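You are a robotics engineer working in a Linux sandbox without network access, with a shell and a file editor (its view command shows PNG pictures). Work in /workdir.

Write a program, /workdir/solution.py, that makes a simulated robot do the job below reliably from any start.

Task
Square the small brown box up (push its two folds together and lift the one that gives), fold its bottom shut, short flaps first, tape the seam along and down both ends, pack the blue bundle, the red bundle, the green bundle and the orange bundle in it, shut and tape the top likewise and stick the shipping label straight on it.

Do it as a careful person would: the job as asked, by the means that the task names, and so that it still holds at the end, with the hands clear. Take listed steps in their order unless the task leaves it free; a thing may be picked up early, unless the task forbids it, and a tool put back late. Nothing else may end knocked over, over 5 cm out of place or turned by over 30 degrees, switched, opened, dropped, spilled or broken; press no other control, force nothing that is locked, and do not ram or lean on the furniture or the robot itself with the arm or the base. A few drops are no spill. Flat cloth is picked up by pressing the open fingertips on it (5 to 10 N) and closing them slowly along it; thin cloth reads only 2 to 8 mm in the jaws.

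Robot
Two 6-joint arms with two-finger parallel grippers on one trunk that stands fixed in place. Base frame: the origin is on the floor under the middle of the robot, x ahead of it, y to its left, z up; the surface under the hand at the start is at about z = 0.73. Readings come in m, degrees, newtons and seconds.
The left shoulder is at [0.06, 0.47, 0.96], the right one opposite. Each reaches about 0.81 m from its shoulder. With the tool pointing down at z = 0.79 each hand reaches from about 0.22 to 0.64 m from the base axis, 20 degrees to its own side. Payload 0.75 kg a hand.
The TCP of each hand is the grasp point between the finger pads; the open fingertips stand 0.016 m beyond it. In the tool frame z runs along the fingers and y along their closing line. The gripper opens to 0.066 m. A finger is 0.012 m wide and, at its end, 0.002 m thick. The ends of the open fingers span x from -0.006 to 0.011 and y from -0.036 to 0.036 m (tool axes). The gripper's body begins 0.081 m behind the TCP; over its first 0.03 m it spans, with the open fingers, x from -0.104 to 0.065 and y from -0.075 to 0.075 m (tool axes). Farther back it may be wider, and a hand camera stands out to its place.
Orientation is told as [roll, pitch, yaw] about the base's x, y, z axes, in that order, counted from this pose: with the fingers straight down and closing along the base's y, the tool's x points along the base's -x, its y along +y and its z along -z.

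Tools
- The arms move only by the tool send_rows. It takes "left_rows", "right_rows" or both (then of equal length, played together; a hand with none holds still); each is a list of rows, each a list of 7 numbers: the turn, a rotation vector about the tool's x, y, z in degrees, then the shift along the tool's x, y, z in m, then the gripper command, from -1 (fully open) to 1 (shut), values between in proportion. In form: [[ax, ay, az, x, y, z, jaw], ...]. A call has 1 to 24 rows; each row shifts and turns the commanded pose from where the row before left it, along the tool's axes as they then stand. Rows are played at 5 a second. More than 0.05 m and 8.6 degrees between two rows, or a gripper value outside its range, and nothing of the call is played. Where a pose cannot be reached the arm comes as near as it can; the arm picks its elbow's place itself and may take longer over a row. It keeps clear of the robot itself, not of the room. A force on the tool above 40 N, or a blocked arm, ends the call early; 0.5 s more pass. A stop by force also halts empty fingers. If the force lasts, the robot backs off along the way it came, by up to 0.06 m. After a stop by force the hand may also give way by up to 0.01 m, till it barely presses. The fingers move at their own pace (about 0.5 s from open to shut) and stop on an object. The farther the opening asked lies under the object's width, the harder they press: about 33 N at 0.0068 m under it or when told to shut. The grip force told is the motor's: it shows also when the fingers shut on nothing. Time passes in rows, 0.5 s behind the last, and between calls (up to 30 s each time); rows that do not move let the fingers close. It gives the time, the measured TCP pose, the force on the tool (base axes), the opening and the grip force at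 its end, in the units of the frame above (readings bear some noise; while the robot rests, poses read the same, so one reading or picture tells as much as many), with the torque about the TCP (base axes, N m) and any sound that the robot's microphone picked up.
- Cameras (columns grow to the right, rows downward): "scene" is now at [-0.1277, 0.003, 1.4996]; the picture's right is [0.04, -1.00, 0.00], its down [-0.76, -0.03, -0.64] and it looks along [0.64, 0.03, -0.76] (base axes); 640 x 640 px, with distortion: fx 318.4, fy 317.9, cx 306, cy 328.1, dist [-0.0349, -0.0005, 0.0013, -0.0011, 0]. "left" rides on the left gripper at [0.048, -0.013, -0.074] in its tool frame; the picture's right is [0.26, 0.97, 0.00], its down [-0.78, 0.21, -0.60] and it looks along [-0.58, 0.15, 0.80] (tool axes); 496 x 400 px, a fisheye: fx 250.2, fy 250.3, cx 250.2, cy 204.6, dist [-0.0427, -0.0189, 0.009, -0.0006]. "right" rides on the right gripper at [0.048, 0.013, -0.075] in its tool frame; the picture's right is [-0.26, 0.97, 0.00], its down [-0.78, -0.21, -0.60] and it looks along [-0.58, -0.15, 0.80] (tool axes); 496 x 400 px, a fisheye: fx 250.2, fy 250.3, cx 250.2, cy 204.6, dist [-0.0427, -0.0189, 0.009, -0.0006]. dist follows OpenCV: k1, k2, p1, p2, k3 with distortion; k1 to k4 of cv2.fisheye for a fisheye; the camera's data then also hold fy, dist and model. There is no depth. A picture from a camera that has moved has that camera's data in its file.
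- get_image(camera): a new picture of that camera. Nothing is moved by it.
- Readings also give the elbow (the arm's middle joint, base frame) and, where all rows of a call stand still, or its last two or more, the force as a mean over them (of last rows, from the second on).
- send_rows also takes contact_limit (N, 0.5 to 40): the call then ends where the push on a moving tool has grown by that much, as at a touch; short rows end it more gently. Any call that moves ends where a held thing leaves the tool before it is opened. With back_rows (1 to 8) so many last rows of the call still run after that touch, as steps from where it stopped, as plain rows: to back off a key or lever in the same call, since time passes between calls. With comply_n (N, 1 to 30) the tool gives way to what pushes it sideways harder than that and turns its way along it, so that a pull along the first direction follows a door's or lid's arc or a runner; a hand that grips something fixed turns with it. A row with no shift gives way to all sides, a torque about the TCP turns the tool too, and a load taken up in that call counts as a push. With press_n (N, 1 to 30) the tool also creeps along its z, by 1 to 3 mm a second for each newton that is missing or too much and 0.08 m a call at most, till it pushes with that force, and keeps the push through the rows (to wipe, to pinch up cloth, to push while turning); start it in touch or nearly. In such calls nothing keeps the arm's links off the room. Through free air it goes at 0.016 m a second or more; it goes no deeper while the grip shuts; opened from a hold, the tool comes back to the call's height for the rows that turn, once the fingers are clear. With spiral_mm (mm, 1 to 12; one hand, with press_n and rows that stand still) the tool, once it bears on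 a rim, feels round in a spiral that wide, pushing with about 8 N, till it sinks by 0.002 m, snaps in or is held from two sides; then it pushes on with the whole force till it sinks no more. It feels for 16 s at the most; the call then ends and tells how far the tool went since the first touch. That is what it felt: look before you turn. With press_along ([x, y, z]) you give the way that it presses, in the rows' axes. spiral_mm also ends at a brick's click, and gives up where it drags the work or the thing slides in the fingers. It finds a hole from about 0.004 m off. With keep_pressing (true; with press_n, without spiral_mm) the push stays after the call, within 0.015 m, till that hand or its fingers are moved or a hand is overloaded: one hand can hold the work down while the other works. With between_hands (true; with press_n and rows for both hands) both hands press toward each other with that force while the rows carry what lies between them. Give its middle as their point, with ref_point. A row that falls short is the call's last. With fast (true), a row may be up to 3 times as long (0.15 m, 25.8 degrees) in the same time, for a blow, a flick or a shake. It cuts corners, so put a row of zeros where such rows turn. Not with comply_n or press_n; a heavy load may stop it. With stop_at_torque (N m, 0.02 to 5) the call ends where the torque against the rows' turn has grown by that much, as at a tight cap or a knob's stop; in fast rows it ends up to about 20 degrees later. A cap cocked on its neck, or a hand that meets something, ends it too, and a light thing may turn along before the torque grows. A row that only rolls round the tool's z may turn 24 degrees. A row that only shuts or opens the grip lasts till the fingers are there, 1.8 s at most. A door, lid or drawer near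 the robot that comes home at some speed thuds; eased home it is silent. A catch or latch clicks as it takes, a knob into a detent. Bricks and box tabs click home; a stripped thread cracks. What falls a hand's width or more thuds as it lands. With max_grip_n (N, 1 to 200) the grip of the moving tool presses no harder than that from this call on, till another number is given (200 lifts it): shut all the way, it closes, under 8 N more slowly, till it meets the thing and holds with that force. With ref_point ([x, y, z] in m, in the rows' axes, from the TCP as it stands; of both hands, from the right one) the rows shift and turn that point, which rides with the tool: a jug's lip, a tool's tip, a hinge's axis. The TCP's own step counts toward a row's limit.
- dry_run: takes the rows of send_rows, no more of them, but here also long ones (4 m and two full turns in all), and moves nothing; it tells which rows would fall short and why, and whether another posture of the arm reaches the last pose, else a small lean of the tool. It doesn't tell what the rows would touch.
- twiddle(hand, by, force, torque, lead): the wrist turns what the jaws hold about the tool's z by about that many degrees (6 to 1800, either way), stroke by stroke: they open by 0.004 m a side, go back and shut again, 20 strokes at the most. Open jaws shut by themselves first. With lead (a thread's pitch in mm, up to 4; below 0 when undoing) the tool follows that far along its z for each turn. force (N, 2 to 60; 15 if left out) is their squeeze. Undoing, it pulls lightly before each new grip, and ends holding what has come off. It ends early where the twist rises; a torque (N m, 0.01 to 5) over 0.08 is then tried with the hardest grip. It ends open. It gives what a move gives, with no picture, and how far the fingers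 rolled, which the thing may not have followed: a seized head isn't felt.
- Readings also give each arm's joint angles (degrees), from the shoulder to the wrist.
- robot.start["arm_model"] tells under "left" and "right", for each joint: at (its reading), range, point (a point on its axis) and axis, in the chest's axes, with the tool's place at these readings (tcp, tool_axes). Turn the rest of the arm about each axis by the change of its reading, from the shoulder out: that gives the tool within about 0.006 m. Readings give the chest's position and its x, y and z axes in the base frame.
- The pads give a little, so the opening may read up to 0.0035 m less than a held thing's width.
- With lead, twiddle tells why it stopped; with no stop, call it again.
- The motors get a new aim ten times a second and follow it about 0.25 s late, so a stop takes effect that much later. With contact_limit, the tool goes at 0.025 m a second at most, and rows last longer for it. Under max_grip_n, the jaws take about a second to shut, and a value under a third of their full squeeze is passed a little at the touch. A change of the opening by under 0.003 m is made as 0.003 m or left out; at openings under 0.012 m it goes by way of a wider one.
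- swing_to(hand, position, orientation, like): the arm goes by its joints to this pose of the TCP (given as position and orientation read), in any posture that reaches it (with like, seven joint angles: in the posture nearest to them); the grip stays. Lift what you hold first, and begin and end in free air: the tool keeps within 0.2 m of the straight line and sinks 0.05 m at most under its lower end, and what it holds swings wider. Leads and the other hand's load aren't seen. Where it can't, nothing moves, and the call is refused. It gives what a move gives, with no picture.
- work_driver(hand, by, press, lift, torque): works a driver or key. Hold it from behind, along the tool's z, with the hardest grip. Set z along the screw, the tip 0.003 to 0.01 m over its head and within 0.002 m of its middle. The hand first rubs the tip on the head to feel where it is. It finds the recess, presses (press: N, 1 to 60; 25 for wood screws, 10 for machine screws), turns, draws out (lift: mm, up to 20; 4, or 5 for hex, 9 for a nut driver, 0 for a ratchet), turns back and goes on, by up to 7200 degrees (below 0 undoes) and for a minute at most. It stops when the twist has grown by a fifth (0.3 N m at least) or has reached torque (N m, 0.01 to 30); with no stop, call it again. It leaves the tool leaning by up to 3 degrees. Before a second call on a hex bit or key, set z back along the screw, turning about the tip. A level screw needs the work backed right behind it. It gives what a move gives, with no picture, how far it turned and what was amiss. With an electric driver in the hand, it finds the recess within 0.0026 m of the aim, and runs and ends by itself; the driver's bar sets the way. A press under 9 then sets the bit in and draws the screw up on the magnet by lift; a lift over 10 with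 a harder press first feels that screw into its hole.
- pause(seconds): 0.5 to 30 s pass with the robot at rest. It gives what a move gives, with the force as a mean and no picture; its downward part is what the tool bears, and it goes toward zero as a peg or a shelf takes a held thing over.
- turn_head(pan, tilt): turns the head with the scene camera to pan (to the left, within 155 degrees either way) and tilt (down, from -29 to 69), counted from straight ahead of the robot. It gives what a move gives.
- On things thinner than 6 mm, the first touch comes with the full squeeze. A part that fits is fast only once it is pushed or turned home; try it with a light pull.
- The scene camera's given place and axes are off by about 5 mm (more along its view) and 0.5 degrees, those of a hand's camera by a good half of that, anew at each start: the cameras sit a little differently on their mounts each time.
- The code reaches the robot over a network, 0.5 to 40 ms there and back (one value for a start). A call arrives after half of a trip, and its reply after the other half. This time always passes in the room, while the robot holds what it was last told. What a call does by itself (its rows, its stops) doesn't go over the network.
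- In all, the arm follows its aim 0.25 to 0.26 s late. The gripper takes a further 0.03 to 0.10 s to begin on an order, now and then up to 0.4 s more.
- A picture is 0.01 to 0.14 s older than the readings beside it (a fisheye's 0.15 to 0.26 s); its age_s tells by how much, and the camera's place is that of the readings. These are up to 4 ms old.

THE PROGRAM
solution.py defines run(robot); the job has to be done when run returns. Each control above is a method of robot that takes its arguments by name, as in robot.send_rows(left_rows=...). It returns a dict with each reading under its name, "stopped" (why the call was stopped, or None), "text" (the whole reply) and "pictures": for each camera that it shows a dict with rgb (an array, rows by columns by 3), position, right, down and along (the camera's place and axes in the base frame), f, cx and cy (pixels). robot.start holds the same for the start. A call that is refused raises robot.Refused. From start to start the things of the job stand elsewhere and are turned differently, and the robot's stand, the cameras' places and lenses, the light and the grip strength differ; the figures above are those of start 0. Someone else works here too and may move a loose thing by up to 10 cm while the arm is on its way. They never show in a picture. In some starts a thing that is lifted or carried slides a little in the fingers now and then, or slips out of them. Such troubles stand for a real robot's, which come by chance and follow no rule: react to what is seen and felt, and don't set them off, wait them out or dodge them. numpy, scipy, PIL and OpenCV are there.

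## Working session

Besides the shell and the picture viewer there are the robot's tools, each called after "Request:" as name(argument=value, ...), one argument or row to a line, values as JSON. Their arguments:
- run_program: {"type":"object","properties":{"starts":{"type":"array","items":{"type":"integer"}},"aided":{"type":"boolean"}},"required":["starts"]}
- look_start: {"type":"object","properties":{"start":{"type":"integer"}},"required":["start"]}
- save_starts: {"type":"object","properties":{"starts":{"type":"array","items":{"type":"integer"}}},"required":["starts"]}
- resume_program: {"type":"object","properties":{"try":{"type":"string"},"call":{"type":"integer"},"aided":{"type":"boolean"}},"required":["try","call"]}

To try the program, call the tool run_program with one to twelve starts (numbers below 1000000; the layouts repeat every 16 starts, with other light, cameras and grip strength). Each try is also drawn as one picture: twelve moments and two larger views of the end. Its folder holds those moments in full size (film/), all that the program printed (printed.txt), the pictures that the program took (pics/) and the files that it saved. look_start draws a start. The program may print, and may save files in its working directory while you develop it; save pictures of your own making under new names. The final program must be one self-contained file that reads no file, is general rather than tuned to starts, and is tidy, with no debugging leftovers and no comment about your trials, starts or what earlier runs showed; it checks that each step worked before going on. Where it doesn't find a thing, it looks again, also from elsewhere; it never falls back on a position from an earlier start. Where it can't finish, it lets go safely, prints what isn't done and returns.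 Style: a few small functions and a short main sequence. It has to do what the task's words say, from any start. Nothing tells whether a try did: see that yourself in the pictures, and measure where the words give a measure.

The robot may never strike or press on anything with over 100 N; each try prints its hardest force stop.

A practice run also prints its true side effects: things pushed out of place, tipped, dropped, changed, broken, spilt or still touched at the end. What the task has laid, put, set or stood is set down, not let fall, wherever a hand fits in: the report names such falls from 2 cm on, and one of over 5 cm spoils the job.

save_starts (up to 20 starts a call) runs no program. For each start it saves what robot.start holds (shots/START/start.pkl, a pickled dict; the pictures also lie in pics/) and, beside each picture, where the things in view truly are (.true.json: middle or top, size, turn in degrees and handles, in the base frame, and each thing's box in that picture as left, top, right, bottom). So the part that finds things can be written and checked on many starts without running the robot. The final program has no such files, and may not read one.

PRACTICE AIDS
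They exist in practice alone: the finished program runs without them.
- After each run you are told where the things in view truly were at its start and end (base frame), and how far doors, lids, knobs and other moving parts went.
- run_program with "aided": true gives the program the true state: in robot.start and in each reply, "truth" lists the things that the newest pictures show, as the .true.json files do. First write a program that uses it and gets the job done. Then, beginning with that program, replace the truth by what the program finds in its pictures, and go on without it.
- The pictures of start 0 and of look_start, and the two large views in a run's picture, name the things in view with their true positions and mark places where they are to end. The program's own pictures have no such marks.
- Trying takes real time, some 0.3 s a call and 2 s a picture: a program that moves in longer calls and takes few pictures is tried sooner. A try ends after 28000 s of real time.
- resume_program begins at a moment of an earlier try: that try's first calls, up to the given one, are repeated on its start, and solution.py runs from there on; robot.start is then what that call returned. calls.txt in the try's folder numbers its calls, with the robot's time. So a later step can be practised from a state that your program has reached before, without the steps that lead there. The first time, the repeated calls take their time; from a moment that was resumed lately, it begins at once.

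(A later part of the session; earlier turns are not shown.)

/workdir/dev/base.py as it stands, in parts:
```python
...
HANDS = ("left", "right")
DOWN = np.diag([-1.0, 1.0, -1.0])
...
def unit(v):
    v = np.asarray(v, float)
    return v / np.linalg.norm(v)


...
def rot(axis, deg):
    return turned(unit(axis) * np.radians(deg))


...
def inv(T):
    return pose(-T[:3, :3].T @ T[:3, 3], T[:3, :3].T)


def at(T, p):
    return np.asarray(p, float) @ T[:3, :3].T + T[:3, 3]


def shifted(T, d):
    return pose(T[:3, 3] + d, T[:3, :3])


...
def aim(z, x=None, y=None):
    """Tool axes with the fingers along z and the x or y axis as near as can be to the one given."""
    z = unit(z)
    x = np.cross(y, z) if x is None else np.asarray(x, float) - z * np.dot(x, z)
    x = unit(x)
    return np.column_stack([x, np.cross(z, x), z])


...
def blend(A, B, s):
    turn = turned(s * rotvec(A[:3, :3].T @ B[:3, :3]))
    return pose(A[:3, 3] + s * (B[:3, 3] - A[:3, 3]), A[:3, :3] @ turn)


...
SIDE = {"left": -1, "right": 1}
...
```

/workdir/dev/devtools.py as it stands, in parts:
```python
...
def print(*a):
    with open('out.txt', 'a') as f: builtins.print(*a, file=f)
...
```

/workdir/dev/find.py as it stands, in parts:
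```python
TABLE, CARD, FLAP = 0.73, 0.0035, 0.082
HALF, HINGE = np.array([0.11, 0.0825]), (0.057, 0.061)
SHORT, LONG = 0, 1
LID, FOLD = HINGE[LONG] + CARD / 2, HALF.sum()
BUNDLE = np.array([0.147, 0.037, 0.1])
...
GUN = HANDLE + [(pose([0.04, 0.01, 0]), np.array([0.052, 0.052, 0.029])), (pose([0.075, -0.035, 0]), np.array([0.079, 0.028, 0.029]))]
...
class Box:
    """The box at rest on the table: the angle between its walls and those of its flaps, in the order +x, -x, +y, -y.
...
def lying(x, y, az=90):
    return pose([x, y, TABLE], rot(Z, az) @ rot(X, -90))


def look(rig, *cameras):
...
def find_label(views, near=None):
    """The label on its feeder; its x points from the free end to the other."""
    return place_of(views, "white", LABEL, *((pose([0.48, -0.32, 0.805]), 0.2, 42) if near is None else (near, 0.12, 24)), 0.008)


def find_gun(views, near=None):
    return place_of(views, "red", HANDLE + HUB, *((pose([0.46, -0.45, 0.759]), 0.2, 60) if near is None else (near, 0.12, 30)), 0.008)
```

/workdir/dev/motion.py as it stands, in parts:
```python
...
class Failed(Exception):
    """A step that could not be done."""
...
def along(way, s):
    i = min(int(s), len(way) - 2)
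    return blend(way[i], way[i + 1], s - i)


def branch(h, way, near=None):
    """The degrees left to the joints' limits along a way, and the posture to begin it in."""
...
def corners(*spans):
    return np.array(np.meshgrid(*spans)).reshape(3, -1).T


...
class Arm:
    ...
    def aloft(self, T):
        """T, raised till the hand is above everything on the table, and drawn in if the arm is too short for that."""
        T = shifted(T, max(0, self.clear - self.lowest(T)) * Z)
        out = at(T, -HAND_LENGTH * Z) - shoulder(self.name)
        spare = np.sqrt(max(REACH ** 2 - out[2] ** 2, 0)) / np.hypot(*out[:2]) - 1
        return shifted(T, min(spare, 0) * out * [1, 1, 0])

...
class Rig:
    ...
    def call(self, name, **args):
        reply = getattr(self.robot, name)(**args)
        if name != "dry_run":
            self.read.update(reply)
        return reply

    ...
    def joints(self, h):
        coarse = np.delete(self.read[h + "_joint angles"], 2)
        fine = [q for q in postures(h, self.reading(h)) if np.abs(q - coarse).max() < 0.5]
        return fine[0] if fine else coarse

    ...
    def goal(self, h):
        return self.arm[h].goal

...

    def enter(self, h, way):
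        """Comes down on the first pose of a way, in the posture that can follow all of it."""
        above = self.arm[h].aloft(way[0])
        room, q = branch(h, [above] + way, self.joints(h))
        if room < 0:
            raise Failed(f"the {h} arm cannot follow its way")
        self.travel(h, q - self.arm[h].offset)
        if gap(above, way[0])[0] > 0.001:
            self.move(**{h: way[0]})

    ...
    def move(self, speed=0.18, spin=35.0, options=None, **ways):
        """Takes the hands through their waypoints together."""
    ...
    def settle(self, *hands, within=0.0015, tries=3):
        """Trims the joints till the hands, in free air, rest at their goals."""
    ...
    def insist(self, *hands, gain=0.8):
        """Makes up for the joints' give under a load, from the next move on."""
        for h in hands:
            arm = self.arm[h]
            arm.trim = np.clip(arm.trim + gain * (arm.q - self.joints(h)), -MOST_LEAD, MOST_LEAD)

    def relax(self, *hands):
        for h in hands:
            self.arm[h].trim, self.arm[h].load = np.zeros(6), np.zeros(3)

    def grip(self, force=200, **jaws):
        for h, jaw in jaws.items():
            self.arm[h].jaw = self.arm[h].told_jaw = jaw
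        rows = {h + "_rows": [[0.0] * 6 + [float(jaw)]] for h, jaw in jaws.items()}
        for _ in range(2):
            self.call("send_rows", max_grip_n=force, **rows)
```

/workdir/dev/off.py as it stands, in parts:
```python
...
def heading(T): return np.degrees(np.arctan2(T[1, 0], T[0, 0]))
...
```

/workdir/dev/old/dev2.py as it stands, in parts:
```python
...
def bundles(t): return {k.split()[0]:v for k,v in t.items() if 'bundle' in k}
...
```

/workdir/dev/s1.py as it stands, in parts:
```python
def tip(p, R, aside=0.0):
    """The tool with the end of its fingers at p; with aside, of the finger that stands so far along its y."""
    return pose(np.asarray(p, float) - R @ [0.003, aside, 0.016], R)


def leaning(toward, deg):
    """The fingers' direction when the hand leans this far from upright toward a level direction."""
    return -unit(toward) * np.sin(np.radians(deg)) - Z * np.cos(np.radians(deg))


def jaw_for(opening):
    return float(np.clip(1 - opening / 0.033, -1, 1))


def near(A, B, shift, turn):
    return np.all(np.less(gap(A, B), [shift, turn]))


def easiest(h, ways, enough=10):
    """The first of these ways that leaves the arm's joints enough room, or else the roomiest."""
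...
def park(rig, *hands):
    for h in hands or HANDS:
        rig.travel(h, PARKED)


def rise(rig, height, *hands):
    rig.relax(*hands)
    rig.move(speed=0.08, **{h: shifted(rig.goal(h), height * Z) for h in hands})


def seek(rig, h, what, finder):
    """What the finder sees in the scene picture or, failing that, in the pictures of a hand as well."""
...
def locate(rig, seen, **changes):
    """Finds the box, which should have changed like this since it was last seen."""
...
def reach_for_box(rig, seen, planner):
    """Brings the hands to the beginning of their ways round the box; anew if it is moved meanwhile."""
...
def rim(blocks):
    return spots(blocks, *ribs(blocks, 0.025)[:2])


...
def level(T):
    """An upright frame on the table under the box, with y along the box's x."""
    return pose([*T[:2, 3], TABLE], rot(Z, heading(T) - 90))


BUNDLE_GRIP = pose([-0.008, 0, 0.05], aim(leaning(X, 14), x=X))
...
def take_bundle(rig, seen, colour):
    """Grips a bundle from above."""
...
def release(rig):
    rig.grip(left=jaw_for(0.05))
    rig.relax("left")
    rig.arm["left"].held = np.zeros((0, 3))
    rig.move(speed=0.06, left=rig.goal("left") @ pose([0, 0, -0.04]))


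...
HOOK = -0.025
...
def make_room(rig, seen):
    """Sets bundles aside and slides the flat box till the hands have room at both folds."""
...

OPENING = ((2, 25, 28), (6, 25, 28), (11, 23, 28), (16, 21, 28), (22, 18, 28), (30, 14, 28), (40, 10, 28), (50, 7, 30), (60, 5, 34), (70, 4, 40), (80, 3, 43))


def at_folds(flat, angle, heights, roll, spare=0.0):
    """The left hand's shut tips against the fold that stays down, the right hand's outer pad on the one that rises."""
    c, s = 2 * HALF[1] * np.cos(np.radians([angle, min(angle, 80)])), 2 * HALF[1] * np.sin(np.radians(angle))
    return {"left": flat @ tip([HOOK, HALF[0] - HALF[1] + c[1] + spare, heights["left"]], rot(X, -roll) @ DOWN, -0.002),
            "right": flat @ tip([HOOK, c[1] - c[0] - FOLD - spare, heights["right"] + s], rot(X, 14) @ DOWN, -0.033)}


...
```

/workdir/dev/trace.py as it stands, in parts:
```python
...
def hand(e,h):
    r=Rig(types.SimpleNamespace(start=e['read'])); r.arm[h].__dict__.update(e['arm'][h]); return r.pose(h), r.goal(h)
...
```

View /tmp/m.png

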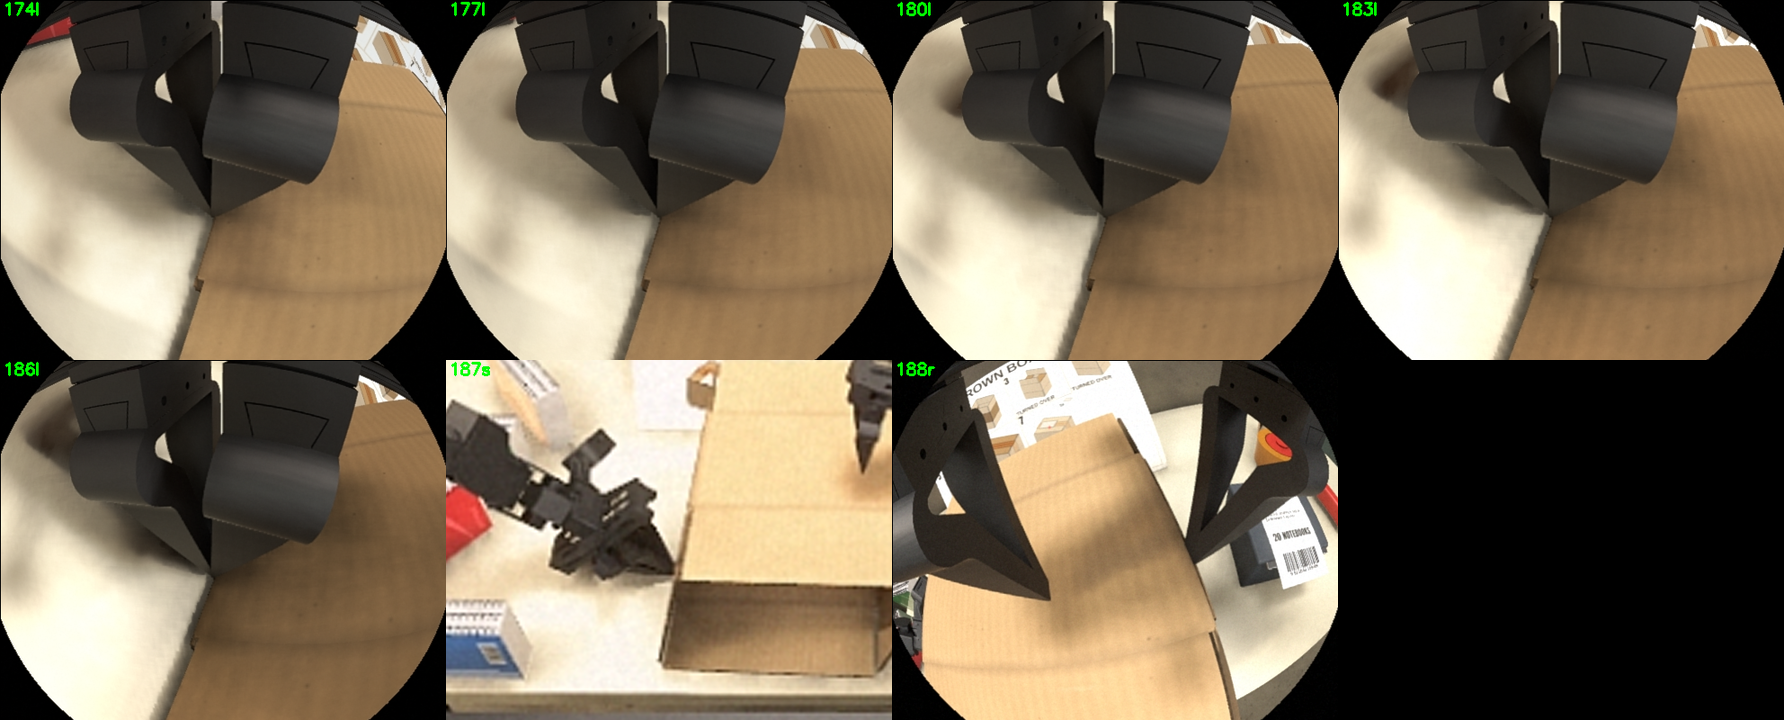

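```bash
cd /workdir; python3 - <<'E'
s=open('dev/s1.py').read()
a=s.index("def at_folds"); s=s[:a]+'''def at_folds(flat, angle, heights, roll=28, spare=0.0):
    """The left hand's shut tips against the fold that stays down, the right hand's outer pad on the one that rises."""
    cos, last, sin = *np.cos(np.radians([angle, min(angle, 80)])), np.sin(np.radians(angle))
    left = [HOOK, FOLD - 2 * HALF[1] * (1 - last) + spare, heights["left"] + 0.008 * sin]
    right = [HOOK, 2 * HALF[1] * (last - cos) - FOLD - spare, heights["right"] + 2 * HALF[1] * sin]
    return {"left": flat @ tip(left, rot(X, -roll) @ DOWN, -0.002), "right": flat @ tip(right, rot(X, 14) @ DOWN, -0.033)}


def lift_fold(rig, flat, heights, steps):
    """Pushes the folds together while the right one is led along its arc; tells how far apart they are then."""
    for angle, force, roll in steps:
        for h in HANDS:
            rig.arm[h].load = force * SIDE[h] * flat[:3, :3] @ rot(X, -0.4 * angle) @ Y
        rig.move(speed=0.03, **at_folds(flat, angle, heights, roll))
    return np.linalg.norm(at(rig.pose("left"), [0, -0.002, 0.016]) - at(rig.pose("right"), [0, -0.033, 0.016]))


def hook_folds(rig, seen, height):
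    """Feels for the table beside the folds and sets the fingers against them; tells the heights to work at."""
    def beside(T, z):
        return at_folds(level(T), 0, dict.fromkeys(HANDS, z), spare=0.01)
    rig.grip(left=1, right=-1)
    reach_for_box(rig, seen, lambda T: {h: [beside(T, z)[h] for z in (0.04, 0)] for h in HANDS})
    rig.move(speed=0.03, **beside(seen.box.T, -0.005))
    heights = {h: rig.pose(h)[2, 3] - T[2, 3] + (height if h == "right" else -0.001) for h, T in beside(seen.box.T, 0).items()}
    rig.move(speed=0.03, **at_folds(level(seen.box.T), 0, heights, spare=0.006))
    rig.settle("right", within=0.001)
    rig.move(speed=0.02, **at_folds(level(seen.box.T), 0, heights, spare=-0.002))
    return heights


def square_up(rig, seen):
    """Pushes the folds together, lifts the one that gives and bends the box past square, so that it stays open."""
    for height in (0.0108, 0.012, 0.0095, 0.0108, 0.013):
        make_room(rig, seen)
        heights, flat = hook_folds(rig, seen, height), level(seen.box.T)
        if 0.012 < lift_fold(rig, flat, heights, OPENING[:2]) - lift_fold(rig, flat, heights, OPENING[2:9]) < 0.045:
            break
        lift_fold(rig, flat, heights, [(angle, 8, roll) for angle, _, roll in OPENING[8::-2]])
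        rig.relax(*HANDS)
        rig.move(speed=0.04, **at_folds(flat, 0, heights, spare=0.012))
    else:
        raise Failed("the box does not open")
    lift_fold(rig, flat, heights, OPENING[9:])
    rig.relax(*HANDS)
    heights["right"] -= 0.021
    shear = [at_folds(flat, angle, heights)["right"] for angle in (82, 90, 100, 110, 120, 130)]
    rig.move(speed=0.03, right=shear[0])
    rig.move(speed=0.04, left=shifted(rig.goal("left"), 0.025 * Y + 0.005 * Z))
    park(rig, "left")
    rig.move(speed=0.05, right=shear[1:])
    rig.call("pause", seconds=8)
    rig.move(speed=0.05, right=shear[:0:-1])
    rise(rig, 0.05, "right")
    locate(rig, seen, T=shifted(seen.box.T, flat[:3, 1] * (2 * HALF[1] * np.cos(np.radians(80)) - HALF[1])), opening=90)
'''
s=s.replace("OPENING = ((2, 25, 28), (6, 25, 28), (11, 23, 28), (16, 21, 28), (22, 18, 28), (30, 14, 28), (40, 10, 28), (50, 7, 30), (60, 5, 34), (70, 4, 40), (80, 3, 43))",
"OPENING = ((0, 12, 28), (0, 25, 28), (2, 25, 28), (6, 25, 28), (11, 23, 28), (16, 21, 28), (22, 18, 28), (30, 14, 28), (40, 10, 28),\n           (50, 7, 30), (60, 5, 34), (70, 4, 39), (80, 3, 42))")
open('dev/s1.py','w').write(s)
E
cat > dev/s2.py <<'E'


TUBE = HINGE[LONG] + FLAP
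STRAIGHT, SHUT = (0,) * 4, (90,) * 4


def resting(x, y, az, tilt, depth, lift=0.0):
    """The box on the table, its upper end tilted toward the robot; depth is from its middle to its lower end."""
    t = np.radians(tilt)
    return pose([x, y, TABLE + lift + (HALF[1] + CARD) * abs(np.sin(t)) + depth * np.cos(t)], rot(Z, az) @ rot(X, -tilt))


def smooth(way):
    return [along(way, s) for s in np.arange(0, len(way) - 0.9, 1 / 3)]


def carry(rig, way, grips, squeeze=0.0, weight=0.0, speed=0.1):
    """Takes the box through the poses of the way, with the hands on it where the grips tell."""
    for A, B in zip(way, way[1:]):
        for h in HANDS:
            rig.arm[h].load = squeeze * SIDE[h] * B[:3, 0] + weight / 2 * Z * (B is not way[-1])
        slow = near(A, B, 0.02, 1)
        if rig.move(speed=0.025 if slow else speed, **{h: [T @ grips[h] for T in smooth([A, B])[1:]] for h in HANDS}):
            raise Failed("the box met something")


def pinch(h, lean, turn=0):
    """The fingers on either face of a short flap, the hand leaning away from the robot by this much."""
    return pose([-SIDE[h] * (HALF[0] + CARD / 2), 0, 0.123], rot(X, lean) @ aim(-Z, x=Y) @ rot(Z, turn))


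def stand_up_ways(T, goal):
    depth, (x, y) = goal[2, 3] - TABLE, (T[:2, 3] + goal[:2, 3]) / 2
    half = resting(max(x, 0.42), y, 90, 45, depth)
    first = [T, shifted(T, 0.01 * Z), resting(T[0, 3], y, 90, 68, depth, 0.01), shifted(half, 0.01 * Z), half]
    second = [half, shifted(half, 0.01 * Z), resting((x + goal[0, 3]) / 2, y, 90, 22, depth, 0.01), resting(*goal[:2, 3], 90, 0, depth, 0.012),
              shifted(goal, 0.012 * Z), goal]
    return first, second


def stand_up(rig, seen, goal):
    """Takes the lying box by its short flaps and stands it on its far end, with a new grip half way."""
    def planner(T):
        first, second = stand_up_ways(T, goal)
        return {h: [T @ pinch(h, 45) @ pose(-0.07 * Z)] + [B @ pinch(h, 45) for B in first] + [B @ pinch(h, -10) for B in second] for h in HANDS}
    rig.grip(left=-1, right=-1)
    ways = reach_for_box(rig, seen, planner)
    first, second = stand_up_ways(seen.box.T, goal)
    rig.move(speed=0.06, **{h: way[1] for h, way in ways.items()})
    rig.grip(left=1, right=1)
    carry(rig, first, {h: pinch(h, 45) for h in HANDS})
    for h in HANDS:
        rig.grip(**{h: 0.3})
        rig.move(**{h: second[0] @ pinch(h, -10)})
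        rig.grip(**{h: 1})
    carry(rig, second, {h: pinch(h, -10) for h in HANDS})
    rig.grip(left=0, right=0)
    rise(rig, 0.045, *HANDS)
    locate(rig, seen, T=goal, opening=90)


def lifted_way(T, goal, lift):
    return [T] + [shifted(blend(T, goal, s), lift * Z) for s in (0, 0.5, 1)] + [goal]


def open_box_ways(T, goal):
    def course(G):
        return [T @ G @ pose(-0.05 * Z)] + [B @ G for B in lifted_way(T, goal, 0.008)]
    return {h: easiest(h, (course(pinch(h, lean, turn)) for lean in (0, 12, -12, 24, -24) for turn in (0, 180))) for h in HANDS}


def shift_open_box(rig, seen, goal, weight):
    """Takes the standing box by its short flaps and sets it down elsewhere."""
    rig.grip(left=-1, right=-1)
    ways = reach_for_box(rig, seen, lambda T: open_box_ways(T, goal))
    rig.move(speed=0.06, **{h: way[1] for h, way in ways.items()})
    rig.grip(left=1, right=1)
    carry(rig, lifted_way(seen.box.T, goal, 0.008), {h: inv(seen.box.T) @ way[1] for h, way in ways.items()}, weight=weight, speed=0.08)
    rig.grip(left=0, right=0)
    rise(rig, 0.045, *HANDS)
    locate(rig, seen, T=goal)


def hook(h, spot, lean, flip, aside):
    """The outer finger's pad on an end wall, the inner finger beyond that wall's edge."""
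    n = -SIDE[h] * X
    return tip(n * (HALF[0] + CARD) + [0, *spot], rot(X, aside) @ aim(leaning(n, lean), y=n * flip), flip * 0.033)


def squeeze_ways(way, choices):
    def course(h, G):
        beside = shifted(G, -0.02 * SIDE[h] * X)
        return [shifted(way[0] @ beside, 0.06 * Z), way[0] @ beside] + [B @ G for B in way] + [way[-1] @ beside, shifted(way[-1] @ beside, 0.08 * Z)]
    return {h: easiest(h, (course(h, G) for G in choices(h))) for h in HANDS}


def squeeze_along(rig, seen, route, choices, force):
    """Holds the box between the hands by its end walls and takes it along the route that begins where it stands."""
    rig.grip(left=-1, right=-1)
    ways = reach_for_box(rig, seen, lambda T: squeeze_ways(route(T), choices))
    way = route(seen.box.T)
    rig.move(**{h: w[1] for h, w in ways.items()})
    rig.settle(*HANDS)
    rig.move(speed=0.03, **{h: w[2] for h, w in ways.items()})
    carry(rig, way[:1] + way, {h: inv(way[0]) @ w[2] for h, w in ways.items()}, force)
    rig.relax(*HANDS)
    rig.move(speed=0.04, **{h: w[-2] for h, w in ways.items()})
    rig.move(**{h: w[-1] for h, w in ways.items()})
    return way[-1]


def sliding_hooks(h):
    return (hook(h, (0, LID - 0.022), 32, flip, aside) for aside in (0, -12, 12, -24) for flip in (1, -1))


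def tipping_hooks(h):
    return (hook(h, (0.058, 0.02), 54, flip, -55) for flip in (-SIDE[h], SIDE[h]))


def tipping_way(T):
    way = [resting(T[0, 3] + (0.45 - T[0, 3]) * s, T[1, 3], heading(T), -90 * s, TUBE, 0.015) for s in np.linspace(0, 1, 4)]
    return [T] + way + [shifted(way[-1], -0.015 * Z)]


def turn_over(rig, seen, goal):
    """Lays the box on its side, the taped end away from the robot, and stands it on that end."""
    locate(rig, seen, T=squeeze_along(rig, seen, lambda T: lifted_way(T, resting(0.4, -0.01, 90, 0, TUBE), 0.004), sliding_hooks, 7))
    locate(rig, seen, T=squeeze_along(rig, seen, tipping_way, tipping_hooks, 10) @ pose(R=rot(X, 180)), upper=STRAIGHT, lower=SHUT)
    stand_up(rig, seen, goal)


FLAP_FORCE = (4.5, 7.0)
OVER_FOLD = [(a, lean, 0.043, 0.065) for a, lean in ((-8, 20), (5, 25), (12, 25), (20, 28), (30, 30), (45, 35), (65, 38), (90, 40), (110, 35),
                                                     (125, 25), (140, 15), (155, 5))]
SHORT_FOLD = [(a, lean, 0.034, 0.062) for a, lean in ((-10, 20), (5, 22), (12, 24), (20, 26), (30, 28), (45, 32), (62, 36))] + [
    (75, 36, 0.025, 0.056), (86, 36, 0.016, 0.052), (98, 36, 0.012, 0.05)]
SPAN_FOLD = [(a, lean, 0.066, 0.062) for a, lean in ((-10, 20), (5, 22), (12, 24), (20, 25), (30, 25), (45, 22), (62, 16), (75, 12), (86, 9), (95, 7))]
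LONG_FOLD = [(a, lean, 0.034, 0.06) for a, lean in ((-10, 15), (3, 20), (10, 23), (18, 26), (28, 28), (38, 32), (50, 36), (62, 40))] + [
    (70, 40, 0.025, 0.056), (80, 38, 0.016, 0.052), (88, 36, 0.012, 0.05), (97, 36, 0.012, 0.05)]
ASIDES = [(flip, aside) for aside in (0, 10, -10, 20, -20, 30, -30) for flip in (1, -1)]


class Fold:
    """A hand's way of folding an upper flap in with its outer finger's pad.

    Each step tells the flap's angle, the hand's lean, its opening and how far from the hinge it presses."""

    def __init__(self, kind, side, steps, along_hinge=0.0, choices=ASIDES, yaw=0.0):
        self.kind, self.side, self.steps, self.along_hinge, self.choices, self.yaw = kind, side, steps, along_hinge, choices, yaw

    def pose(self, angle, lean, opening, out, flip, aside):
        n = self.side * np.eye(3)[self.kind]
        hinge = n * (HALF[self.kind] + CARD / 2) + Z * HINGE[self.kind] + self.along_hinge * np.eye(3)[1 - self.kind]
        R = rot(Z, self.yaw) @ rot(n, aside) @ aim(leaning(n, lean), y=n * flip)
        return tip(hinge + out * -leaning(-n, angle) - CARD / 2 * leaning(n, 90 - angle), R, flip * opening / 2)

    def plan(self, h, T):
        ways = ([T @ self.pose(*step, *choice) for step in self.steps] for choice in self.choices)
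        self.way, self.out = easiest(h, ([shifted(way[0], 0.05 * Z)] + way for way in ways)), self.side * T[:3, self.kind]
        return self.way


def begin_folds(rig, seen, **folds):
    rig.grip(**{h: jaw_for(fold.steps[0][2]) for h, fold in folds.items()})
    reach_for_box(rig, seen, lambda T: {h: fold.plan(h, T) for h, fold in folds.items()})


def push_flaps(rig, stages, **folds):
    """Takes the flaps through these steps of their folds."""
    for i in stages:
        for h, fold in folds.items():
            angle, _, opening, _ = fold.steps[i]
            rig.arm[h].jaw = jaw_for(opening)
            rig.arm[h].load = FLAP_FORCE[fold.kind] * np.clip(angle / 15, 0, 1) * leaning(fold.out, 90 - angle)
        rig.move(speed=0.05, **{h: fold.way[i + 1] for h, fold in folds.items()})
        if not all(near(rig.pose(h), rig.goal(h), 0.03, 10) for h in folds):
            raise Failed("a flap is stuck")
        if angle < 80:
            rig.insist(*folds, gain=0.5)


def let_flaps_set(rig, seen):
    """Keeps the long flaps down till their creases have given."""
    rig.call("pause", seconds=15)
    rise(rig, 0.08, *HANDS)
    if locate(rig, seen, upper=(90, 90, 53, 53)).upper.min() < 40:
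        raise Failed("a flap has stayed open")


def shut_bottom(rig, seen):
    """Bends the short flaps far into the empty box, so that they stay down, and folds the long ones over them."""
    folds = {"left": Fold(SHORT, 1, OVER_FOLD), "right": Fold(SHORT, -1, OVER_FOLD)}
    begin_folds(rig, seen, **folds)
    push_flaps(rig, range(len(OVER_FOLD)), **folds)
    rig.call("pause", seconds=20)
    rig.relax(*HANDS)
    rig.move(speed=0.08, **{h: fold.way[-2:6:-1] for h, fold in folds.items()})
    locate(rig, seen, upper=(92, 92, 0, 0))
    folds = {"left": Fold(LONG, -1, LONG_FOLD), "right": Fold(LONG, 1, LONG_FOLD)}
    begin_folds(rig, seen, **folds)
    push_flaps(rig, range(len(LONG_FOLD)), **folds)
    let_flaps_set(rig, seen)


def span(rig, T):
    """Slides the open right hand along the seam till it has a fingertip on each short flap."""
    R, arm = rot(Z, SPAN_YAW) @ aim(-Z, y=-X), rig.arm["right"]
    level_hand = tip([0, 0.035, HINGE[SHORT] - 0.007], R)
    leant = tip(at(level_hand, [0.003, 0.033, 0.016]) + 0.002 * Z, rot(Y, -7) @ R, 0.033)
    arm.trim, arm.load = np.zeros(6), 3 * T[:3, 0] - 4.5 * Z
    for _ in range(4):
        rig.move(speed=0.02, right=T @ leant)
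        miss = (rig.pose("right") - rig.goal("right"))[:3, 3] @ T[:3, 0]
        if abs(miss) < 0.002:
            break
        arm.load = arm.load - np.clip(miss / 0.003, -2, 2) * T[:3, 0]
    arm.load = -9 * Z
    rig.move(speed=0.02, right=T @ level_hand)


SPAN_YAW = 11


def shut_top(rig, seen):
    """The right hand keeps both short flaps down while the far long flap goes over them; then the near one follows."""
    folds = {"left": Fold(SHORT, 1, SHORT_FOLD, -0.04, [(1, 0)]), "right": Fold(SHORT, -1, SPAN_FOLD, 0.03, [(1, 0)], SPAN_YAW)}
    begin_folds(rig, seen, **folds)
    push_flaps(rig, range(len(SHORT_FOLD)), **folds)
    span(rig, seen.box.T)
    folds = {"left": Fold(LONG, -1, LONG_FOLD, 0.07, [(1, -15)]), "right": Fold(LONG, 1, LONG_FOLD, -0.05)}
    for h, fold in folds.items():
        rise(rig, 0.1, h)
        rig.arm[h].jaw = jaw_for(LONG_FOLD[0][2])
        rig.enter(h, fold.plan(h, seen.box.T))
        push_flaps(rig, range(8), **{h: fold})
    push_flaps(rig, range(8, len(LONG_FOLD)), **folds)
    let_flaps_set(rig, seen)


ROLLER = np.array([0.140, -0.050, 0])
GUN_GRIP = pose([-0.046, -0.017, -0.004], rot(Y, -42) @ rot(Z, 180) @ DOWN)
STROKE = [(-0.128, -0.054, -10, 9, 0, 0.008), (-0.128, -0.01, -10, 9, 0, 0.04), (-0.128, -0.008, -10, 0, 0, 0.004), (-0.128, 0.017, -10, 0, 0, 0.04),
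          (-0.104, 0.017, -10, 0, 0, 0.04), (-0.104, 0.0115, -10, 1, -9, 0.01), (0.0, 0.0115, -10, 1, -9, 0.04),
          (0.05, 0.0115, 15, 1, -9, 0.04), (0.103, 0.0115, 50, 1, -9, 0.04), (0.105, 0.016, 56, 0, 0, 0.01), (0.13, 0.016, 66, 0, 0, 0.04),
          (0.13, -0.008, 66, 0, 0, 0.04), (0.128, -0.008, 66, -9, 0, 0.004),
          (0.128, -0.055, 66, -9, -1, 0.04), (0.128, -0.055, 58, -9, -1, 0.04), (0.132, -0.055, 50, -9, -1, 0.04), (0.138, -0.055, 42, -5, 0, 0.04),
          (0.15, -0.055, 40, 0, 0, 0.04), (0.17, -0.045, 40, 0, 0, 0.04), (0.18, 0.03, 30, 0, 0, 0.04)]


def gun_at(T, x, z, tilt):
    """The gun with its roller over the seam, x from the middle and z over the lid, leaning ahead by tilt."""
    R = rot(Y, tilt) @ np.column_stack([-Z, -X, Y])
    return T @ pose([x, 0, LID + z] - R @ ROLLER, R)


def take_gun(rig, seen):
    """Picks the gun up; tells its pose in the hand."""
    arm = rig.arm["right"]
    rig.grip(right=-1)
    for _ in range(4):
        T = seen.gun @ GUN_GRIP
        rig.enter("right", [shifted(T, 0.07 * Z), T], GUN_POSTURE)
        gun, share = find_gun(look(rig, "right", "scene"), seen.gun)
        if share < 0.4 or not near(gun, seen.gun, 0.015, 6):
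            seen.gun = seek(rig, "right", "tape gun", find_gun)
            continue
        seen.gun, T = gun, gun @ GUN_GRIP
        rig.move(speed=0.06, right=T)
        rig.settle("right")
        rig.grip(right=1)
        if 0.015 < rig.opening("right") < 0.026:
            arm.load = 4 * Z
            rig.move(speed=0.05, right=shifted(T, 0.09 * Z))
            arm.held = at(inv(GUN_GRIP), rim(GUN))
            return gun_in_hand(rig)
        rig.grip(right=-1)
    raise Failed("the tape gun could not be taken")


def gun_in_hand(rig):
    look(rig, "right", "scene")
    g = [t for t in rig.read["truth"] if t["name"] == "red tape gun"][0]
    T = rig.pose("right"); y = -T[:3, 1]; d = np.array(g["centre"]) - g["handles"][0]; x = unit(d - y * (d @ y))
    return inv(T) @ pose(g["centre"], np.column_stack([x, y, np.cross(x, y)]))


GUN_POSTURE = np.array([0, 20, 140, 160, 40, 0])


def put_gun_back(rig, seen, held):
    T = seen.gun @ inv(held)
    rig.enter("right", [shifted(T, 0.06 * Z), T], GUN_POSTURE)
    rig.settle("right")
    rig.move(speed=0.03, right=shifted(T, -0.004 * Z))
    rig.grip(right=-1)
    rig.arm["right"].held = np.zeros((0, 3))
    rig.move(speed=0.06, right=T @ pose(-0.07 * Z))


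def astride_way(T):
    return [T @ tip([0.085, 0, LID + z], aim(leaning(X, 25), x=X)) for z in (0.08, -0.002)]


def beside_way(T):
    def way(flip, aside):
        R = rot(Y, aside) @ aim(leaning(-Y, 27), y=flip * Y)
        return [T @ tip([x, -0.07, LID + z], R) for x, z in ((0.085, 0.04), (0.05, 0.02), (0.05, 0))]
    return easiest("left", (way(flip, aside) for aside in (10, 15, 20) for flip in (-1, 1)))


def stroke_way(T, held):
    return [gun_at(T, *p[:3]) @ inv(held) for p in [(-0.16, 0.06, -10), (-0.15, -0.055, -10)] + STROKE[3::3]]


def tape_seam(rig, seen):
    """Runs the gun up one end, along the seam and down the other end, while the left hand keeps the flaps shut."""
    def roll(points):
        for x, z, tilt, ahead, up, speed in points:
            rig.arm["right"].load = T[:3, :3] @ [ahead, 0, up]
            rig.move(speed=speed, spin=20, right=gun_at(T, x, z, tilt) @ inv(held))
    held = take_gun(rig, seen)
    rig.grip(left=-1)
    ways = reach_for_box(rig, seen, lambda T: {"right": stroke_way(T, held), "left": astride_way(T)})
    T, held = seen.box.T, gun_in_hand(rig)
    rig.arm["left"].load = -12 * Z
    rig.move(speed=0.05, left=ways["left"][1])
    rig.move(speed=0.06, right=stroke_way(T, held)[1])
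    rig.settle("right")
    roll(STROKE[:7])
    rise(rig, 0.05, "left")
    rig.arm["left"].jaw = 0.8
    rig.move(speed=0.06, left=beside_way(T))
    rig.arm["left"].load = -14 * Z
    rig.move(left=rig.goal("left"))
    roll(STROKE[7:])
    rise(rig, 0.06, "left")
    park(rig, "left")
    rig.move(right=gun_at(T, 0.05, 0.1, 10) @ inv(held))
    put_gun_back(rig, seen, gun_in_hand(rig))
    locate(rig, seen, upper=SHUT)


FLOOR = CARD / 2 - HINGE[SHORT]
SLOTS = ((-0.075, 14), (-0.052, 11), (0.075, -14), (0.008, 0))


def in_box(T, x, z, lean=0.0, yaw=0.0):
    """A bundle across the box, the middle of its foot at x, its lowest edge z over the floor, its top leaning to the left."""
    R = rot(Y, lean) @ rot(Z, 90 + yaw)
    return T @ pose([x, 0, FLOOR + z + BUNDLE[1] / 2 * abs(np.sin(np.radians(lean)))] + R @ [0, 0, BUNDLE[2] / 2], R)


def stow_way(T, grip, x, lean):
    """In between the flaps slantwise, then across and down into its place."""
    def way(yaw):
        poses = [(0.01, 0.21, 0, yaw), (0.01, 0.15, 0, yaw), (0.01, 0.145, 0, 0), (0.01, 0.11, 0, 0)]
        poses += [(x, 0.02, lean, 0)] if x > 0 else [(0, 0.03, 0, 0), (x, 0.008, lean, 0)]
        return [in_box(T, *p) @ grip for p in poses + [(x, -0.003, lean, 0)]]
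    return easiest("left", map(way, (-50, 50)))


def pack(rig, seen, colour, slot):
    take_bundle(rig, seen, colour)
    rig.arm["left"].held = at(inv(BUNDLE_GRIP), rim([(pose(), BUNDLE / 2)]))
    rise(rig, 0.03, "left")
    way = reach_for_box(rig, seen, lambda T: {"left": stow_way(T, BUNDLE_GRIP, *slot)})["left"]
    look(rig, "left", "right")
    for T in way[1:]:
        rig.move(speed=0.06, left=T)
    release(rig)
    rise(rig, 0.09, "left")
    del seen.bundles[colour]
    look(rig, "left")
    locate(rig, seen)


LABEL_Y = 0.042


def label_way(label):
    """The right hand's way on to the label's free end, and off the feeder with it."""
    def way(flip):
        T = label @ tip([0.014 - 0.057, 0, -0.003], aim(leaning(-X, 70), x=flip * Y))
        return [shifted(T, label[:3, :3] @ d) for d in ([-0.04, 0, 0.01], [0, 0, 0], [-0.03, 0, 0.015], [-0.06, 0, 0.03], [-0.09, 0, 0.06], [-0.09, 0, 0.15])]
    return easiest("right", map(way, (1, -1)))


def laying_way(T, flip):
    """The right hand lowers the label on the lid, its far end first."""
    def hold(chord):
        R = aim(leaning(-X, 60), x=flip * Y)
        end = [0.057, LABEL_Y, LID + 0.003] + rot(Y, chord) @ [-0.113, 0, 0]
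        return T @ tip(end + 0.014 * R[:, 2] + 0.007 * (1 - chord / 40) * Z, R)
    return [shifted(hold(40), 0.03 * Z)] + [hold(chord) for chord in (40, 30, 20, 10, 5)]


def dab_way(T, x, y, R):
    return [T @ tip([x, LABEL_Y + y, LID + z], R) for z in (0.03, 0)]


def stick_label(rig, seen):
    rig.grip(left=1, right=jaw_for(0.024))
    for _ in range(4):
        rig.enter("right", label_way(seen.label))
        label, share = find_label(look(rig, "scene", "right"), seen.label)
        if share > 0.4 and near(label, seen.label, 0.012, 5):
            break
        park(rig, "right")
        seen.label = seek(rig, "right", "label", find_label)
    way = label_way(seen.label)
    rig.settle("right")
    rig.move(speed=0.04, right=way[1])
    rig.settle("right")
    rig.grip(right=1)
    rig.move(speed=0.04, right=way[2:])
    rig.arm["right"].held = corners(0, (-0.04, 0.04), 0.12)
    flip = np.sign(way[1][:3, 0] @ seen.label[:3, 1])
    way = reach_for_box(rig, seen, lambda T: {"right": laying_way(T, flip)})["right"]
    look(rig, "right")
    for T in way[1:]:
        rig.move(speed=0.04, right=T)
        rig.settle("right", tries=1)
    T, rig.arm["right"].held = seen.box.T, np.zeros((0, 3))
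    press = dab_way(T, 0.03, 0, aim(leaning(X, 25), x=X))
    rig.enter("left", press)
    rig.settle("left")
    rig.arm["left"].load = -8 * Z
    rig.move(speed=0.04, left=press[1])
    rig.grip(right=jaw_for(0.008))
    rig.move(speed=0.03, right=shifted(way[-1], 0.004 * Z - 0.04 * T[:3, 0]))
    rise(rig, 0.08, *HANDS)
    park(rig, "left")
    rig.grip(right=1)
    R = inv(T)[:3, :3] @ easiest("right", (dab_way(T, 0, 0, aim(leaning(-X, 8), x=flip * Y)) for flip in (1, -1)))[0][:3, :3]
    rig.enter("right", dab_way(T, 0, 0, R))
    for x, y in ((0, 0), (-0.025, 0), (-0.047, -0.022), (-0.047, 0.022), (0, 0.025), (0.047, 0.022), (0.047, -0.022), (0, -0.025)):
        above, on = dab_way(T, x, y, R)
        rig.move(right=above)
        rig.arm["right"].load = -8 * Z
        rig.move(speed=0.05, right=on)
        rise(rig, 0.02, "right")
    locate(rig, seen)
E
python3 - <<'E'
s=open('/workdir/dev/motion.py').read()
s=s.replace('''    def enter(self, h, way):''','''    def enter(self, h, way, like=None):''').replace("room, q = branch(h, [above] + way, self.joints(h))","room, q = branch(h, [above] + way, self.joints(h) if like is None else like)")
open('/workdir/dev/motion.py','w').write(s)
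E
cat > dev/reach.py <<'E'
exec(open('/workdir/dev/off.py').read()); exec(open('/workdir/dev/s1.py').read()); exec(open('/workdir/dev/s2.py').read())
H=np.array([[.623,0,.782,.036],[0,-1,0,-.020],[.782,0,-.623,.035],[0,0,0,1]]); H[:3,:3]=Rot.from_matrix(H[:3,:3]).as_matrix()
def rm(h,way,clear=None,held=None):
    a=Arm(h)
    if held is not None: a.held=held
    if clear: a.clear=clear; way=[a.aloft(way[0])]+way
    return branch(h,way)[0]
def both(ways,clear): return min(rm(h,w,clear) for h,w in ways.items())
def place(x,y,az):
    B,T=resting(x,y,az,0,TUBE),resting(x,y,az,0,LID); out={}; gun=at(inv(GUN_GRIP),rim(GUN))
    L=Box(lying(.41,y-.03)).T; f,s=stand_up_ways(L,B)
    out['up']=both({h:[L@pinch(h,45)@pose(-.07*Z)]+[b@pinch(h,45) for b in f]+[b@pinch(h,-10) for b in s] for h in HANDS},.965)
    out['bs']=both({'left':Fold(SHORT,1,OVER_FOLD).plan('left',B),'right':Fold(SHORT,-1,OVER_FOLD).plan('right',B)},1.046)
    out['bl']=both({'left':Fold(LONG,-1,LONG_FOLD).plan('left',B),'right':Fold(LONG,1,LONG_FOLD).plan('right',B)},1.046)
    out['bg']=rm('right',stroke_way(B,H),1.015,gun); out['ba']=min(rm('left',astride_way(B),1.015),rm('left',astride_way(B)[:1]+beside_way(B)))
    out['sl']=both(squeeze_ways(lifted_way(B,resting(.4,-.01,90,0,TUBE),.004),sliding_hooks),.965)
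    out['sh']=both(open_box_ways(resting(.36,.03,90,0,LID),T),.965)
    out['ts']=both({'left':Fold(SHORT,1,SHORT_FOLD,-.04,[(1,0)]).plan('left',T),'right':Fold(SHORT,-1,SPAN_FOLD,.03,[(1,0)],11).plan('right',T)},.965)
    out['tl']=both({'left':Fold(LONG,-1,LONG_FOLD,.07,[(1,-15)]).plan('left',T),'right':Fold(LONG,1,LONG_FOLD,-.05).plan('right',T)},.965)
    out['tg']=rm('right',stroke_way(T,H),.965,gun); out['ta']=min(rm('left',astride_way(T),.965),rm('left',astride_way(T)[:1]+beside_way(T)))
    out['lb']=min(max(rm('right',laying_way(T,f),.965) for f in (1,-1)),rm('left',dab_way(T,.03,0,aim(leaning(X,25),x=X)),.965))
    return out
if __name__=='__main__':
    for az in (135,145,155):
        for x in (.34,.37,.40):
            row=[]
            for y in (-.11,-.08,-.05,-.02,.01):
                o=place(x,y,az); row.append(f"{y}:"+(','.join(f'{k}{v:.0f}' if v>-90 else k+'X' for k,v in o.items() if v<4) or 'ok'))
            print(az,x,' | '.join(row),flush=True)
E
time python3 dev/reach.py
```

```text
135 0.34 -0.11:upX,bgX | -0.08:bgX,tgX | -0.05:bgX,ts3,tgX | -0.02:bgX,ts3,tgX | 0.01:bgX,ts2,tgX
135 0.37 -0.11:upX,bg3 | -0.08:bgX,tgX | -0.05:bgX,tgX | -0.02:bgX,ts2,tgX | 0.01:bgX,ts2,tgX
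135 0.4 -0.11:upX,bl0,ba-9 | -0.08:bgX,tgX | -0.05:bgX,tgX | -0.02:bgX,tgX | 0.01:bgX,ts2,tgX
145 0.34 -0.11:upX | -0.08:ok | -0.05:bg1 | -0.02:bgX,tgX | 0.01:bgX,tgX
145 0.37 -0.11:upX | -0.08:up2 | -0.05:bgX | -0.02:bgX,tgX | 0.01:bgX,ts-1,tgX
145 0.4 -0.11:upX,bgX | -0.08:upX,bgX | -0.05:bgX | -0.02:bgX,tsX,tgX | 0.01:upX,bgX,tsX,tgX
155 0.34 -0.11:upX,bgX | -0.08:upX,bgX | -0.05:bgX | -0.02:bgX | 0.01:bgX,tsX,tg1
155 0.37 -0.11:upX,bgX,lbX | -0.08:upX,bgX | -0.05:bgX,tg1 | -0.02:bgX,tsX,tgX | 0.01:upX,bgX,tsX,tgX,lb-6
155 0.4 -0.11:upX,bgX,tgX,lbX | -0.08:upX,bgX,ts-1,tgX | -0.05:up1,bgX,tsX,tgX,lb0 | -0.02:upX,bgX,slX,tsX,tgX,lbX | 0.01:upX,bsX,bgX,slX,tsX,tgX,lbX
real	0m12.753s
user	0m12.592s
sys	0m0.111s
```

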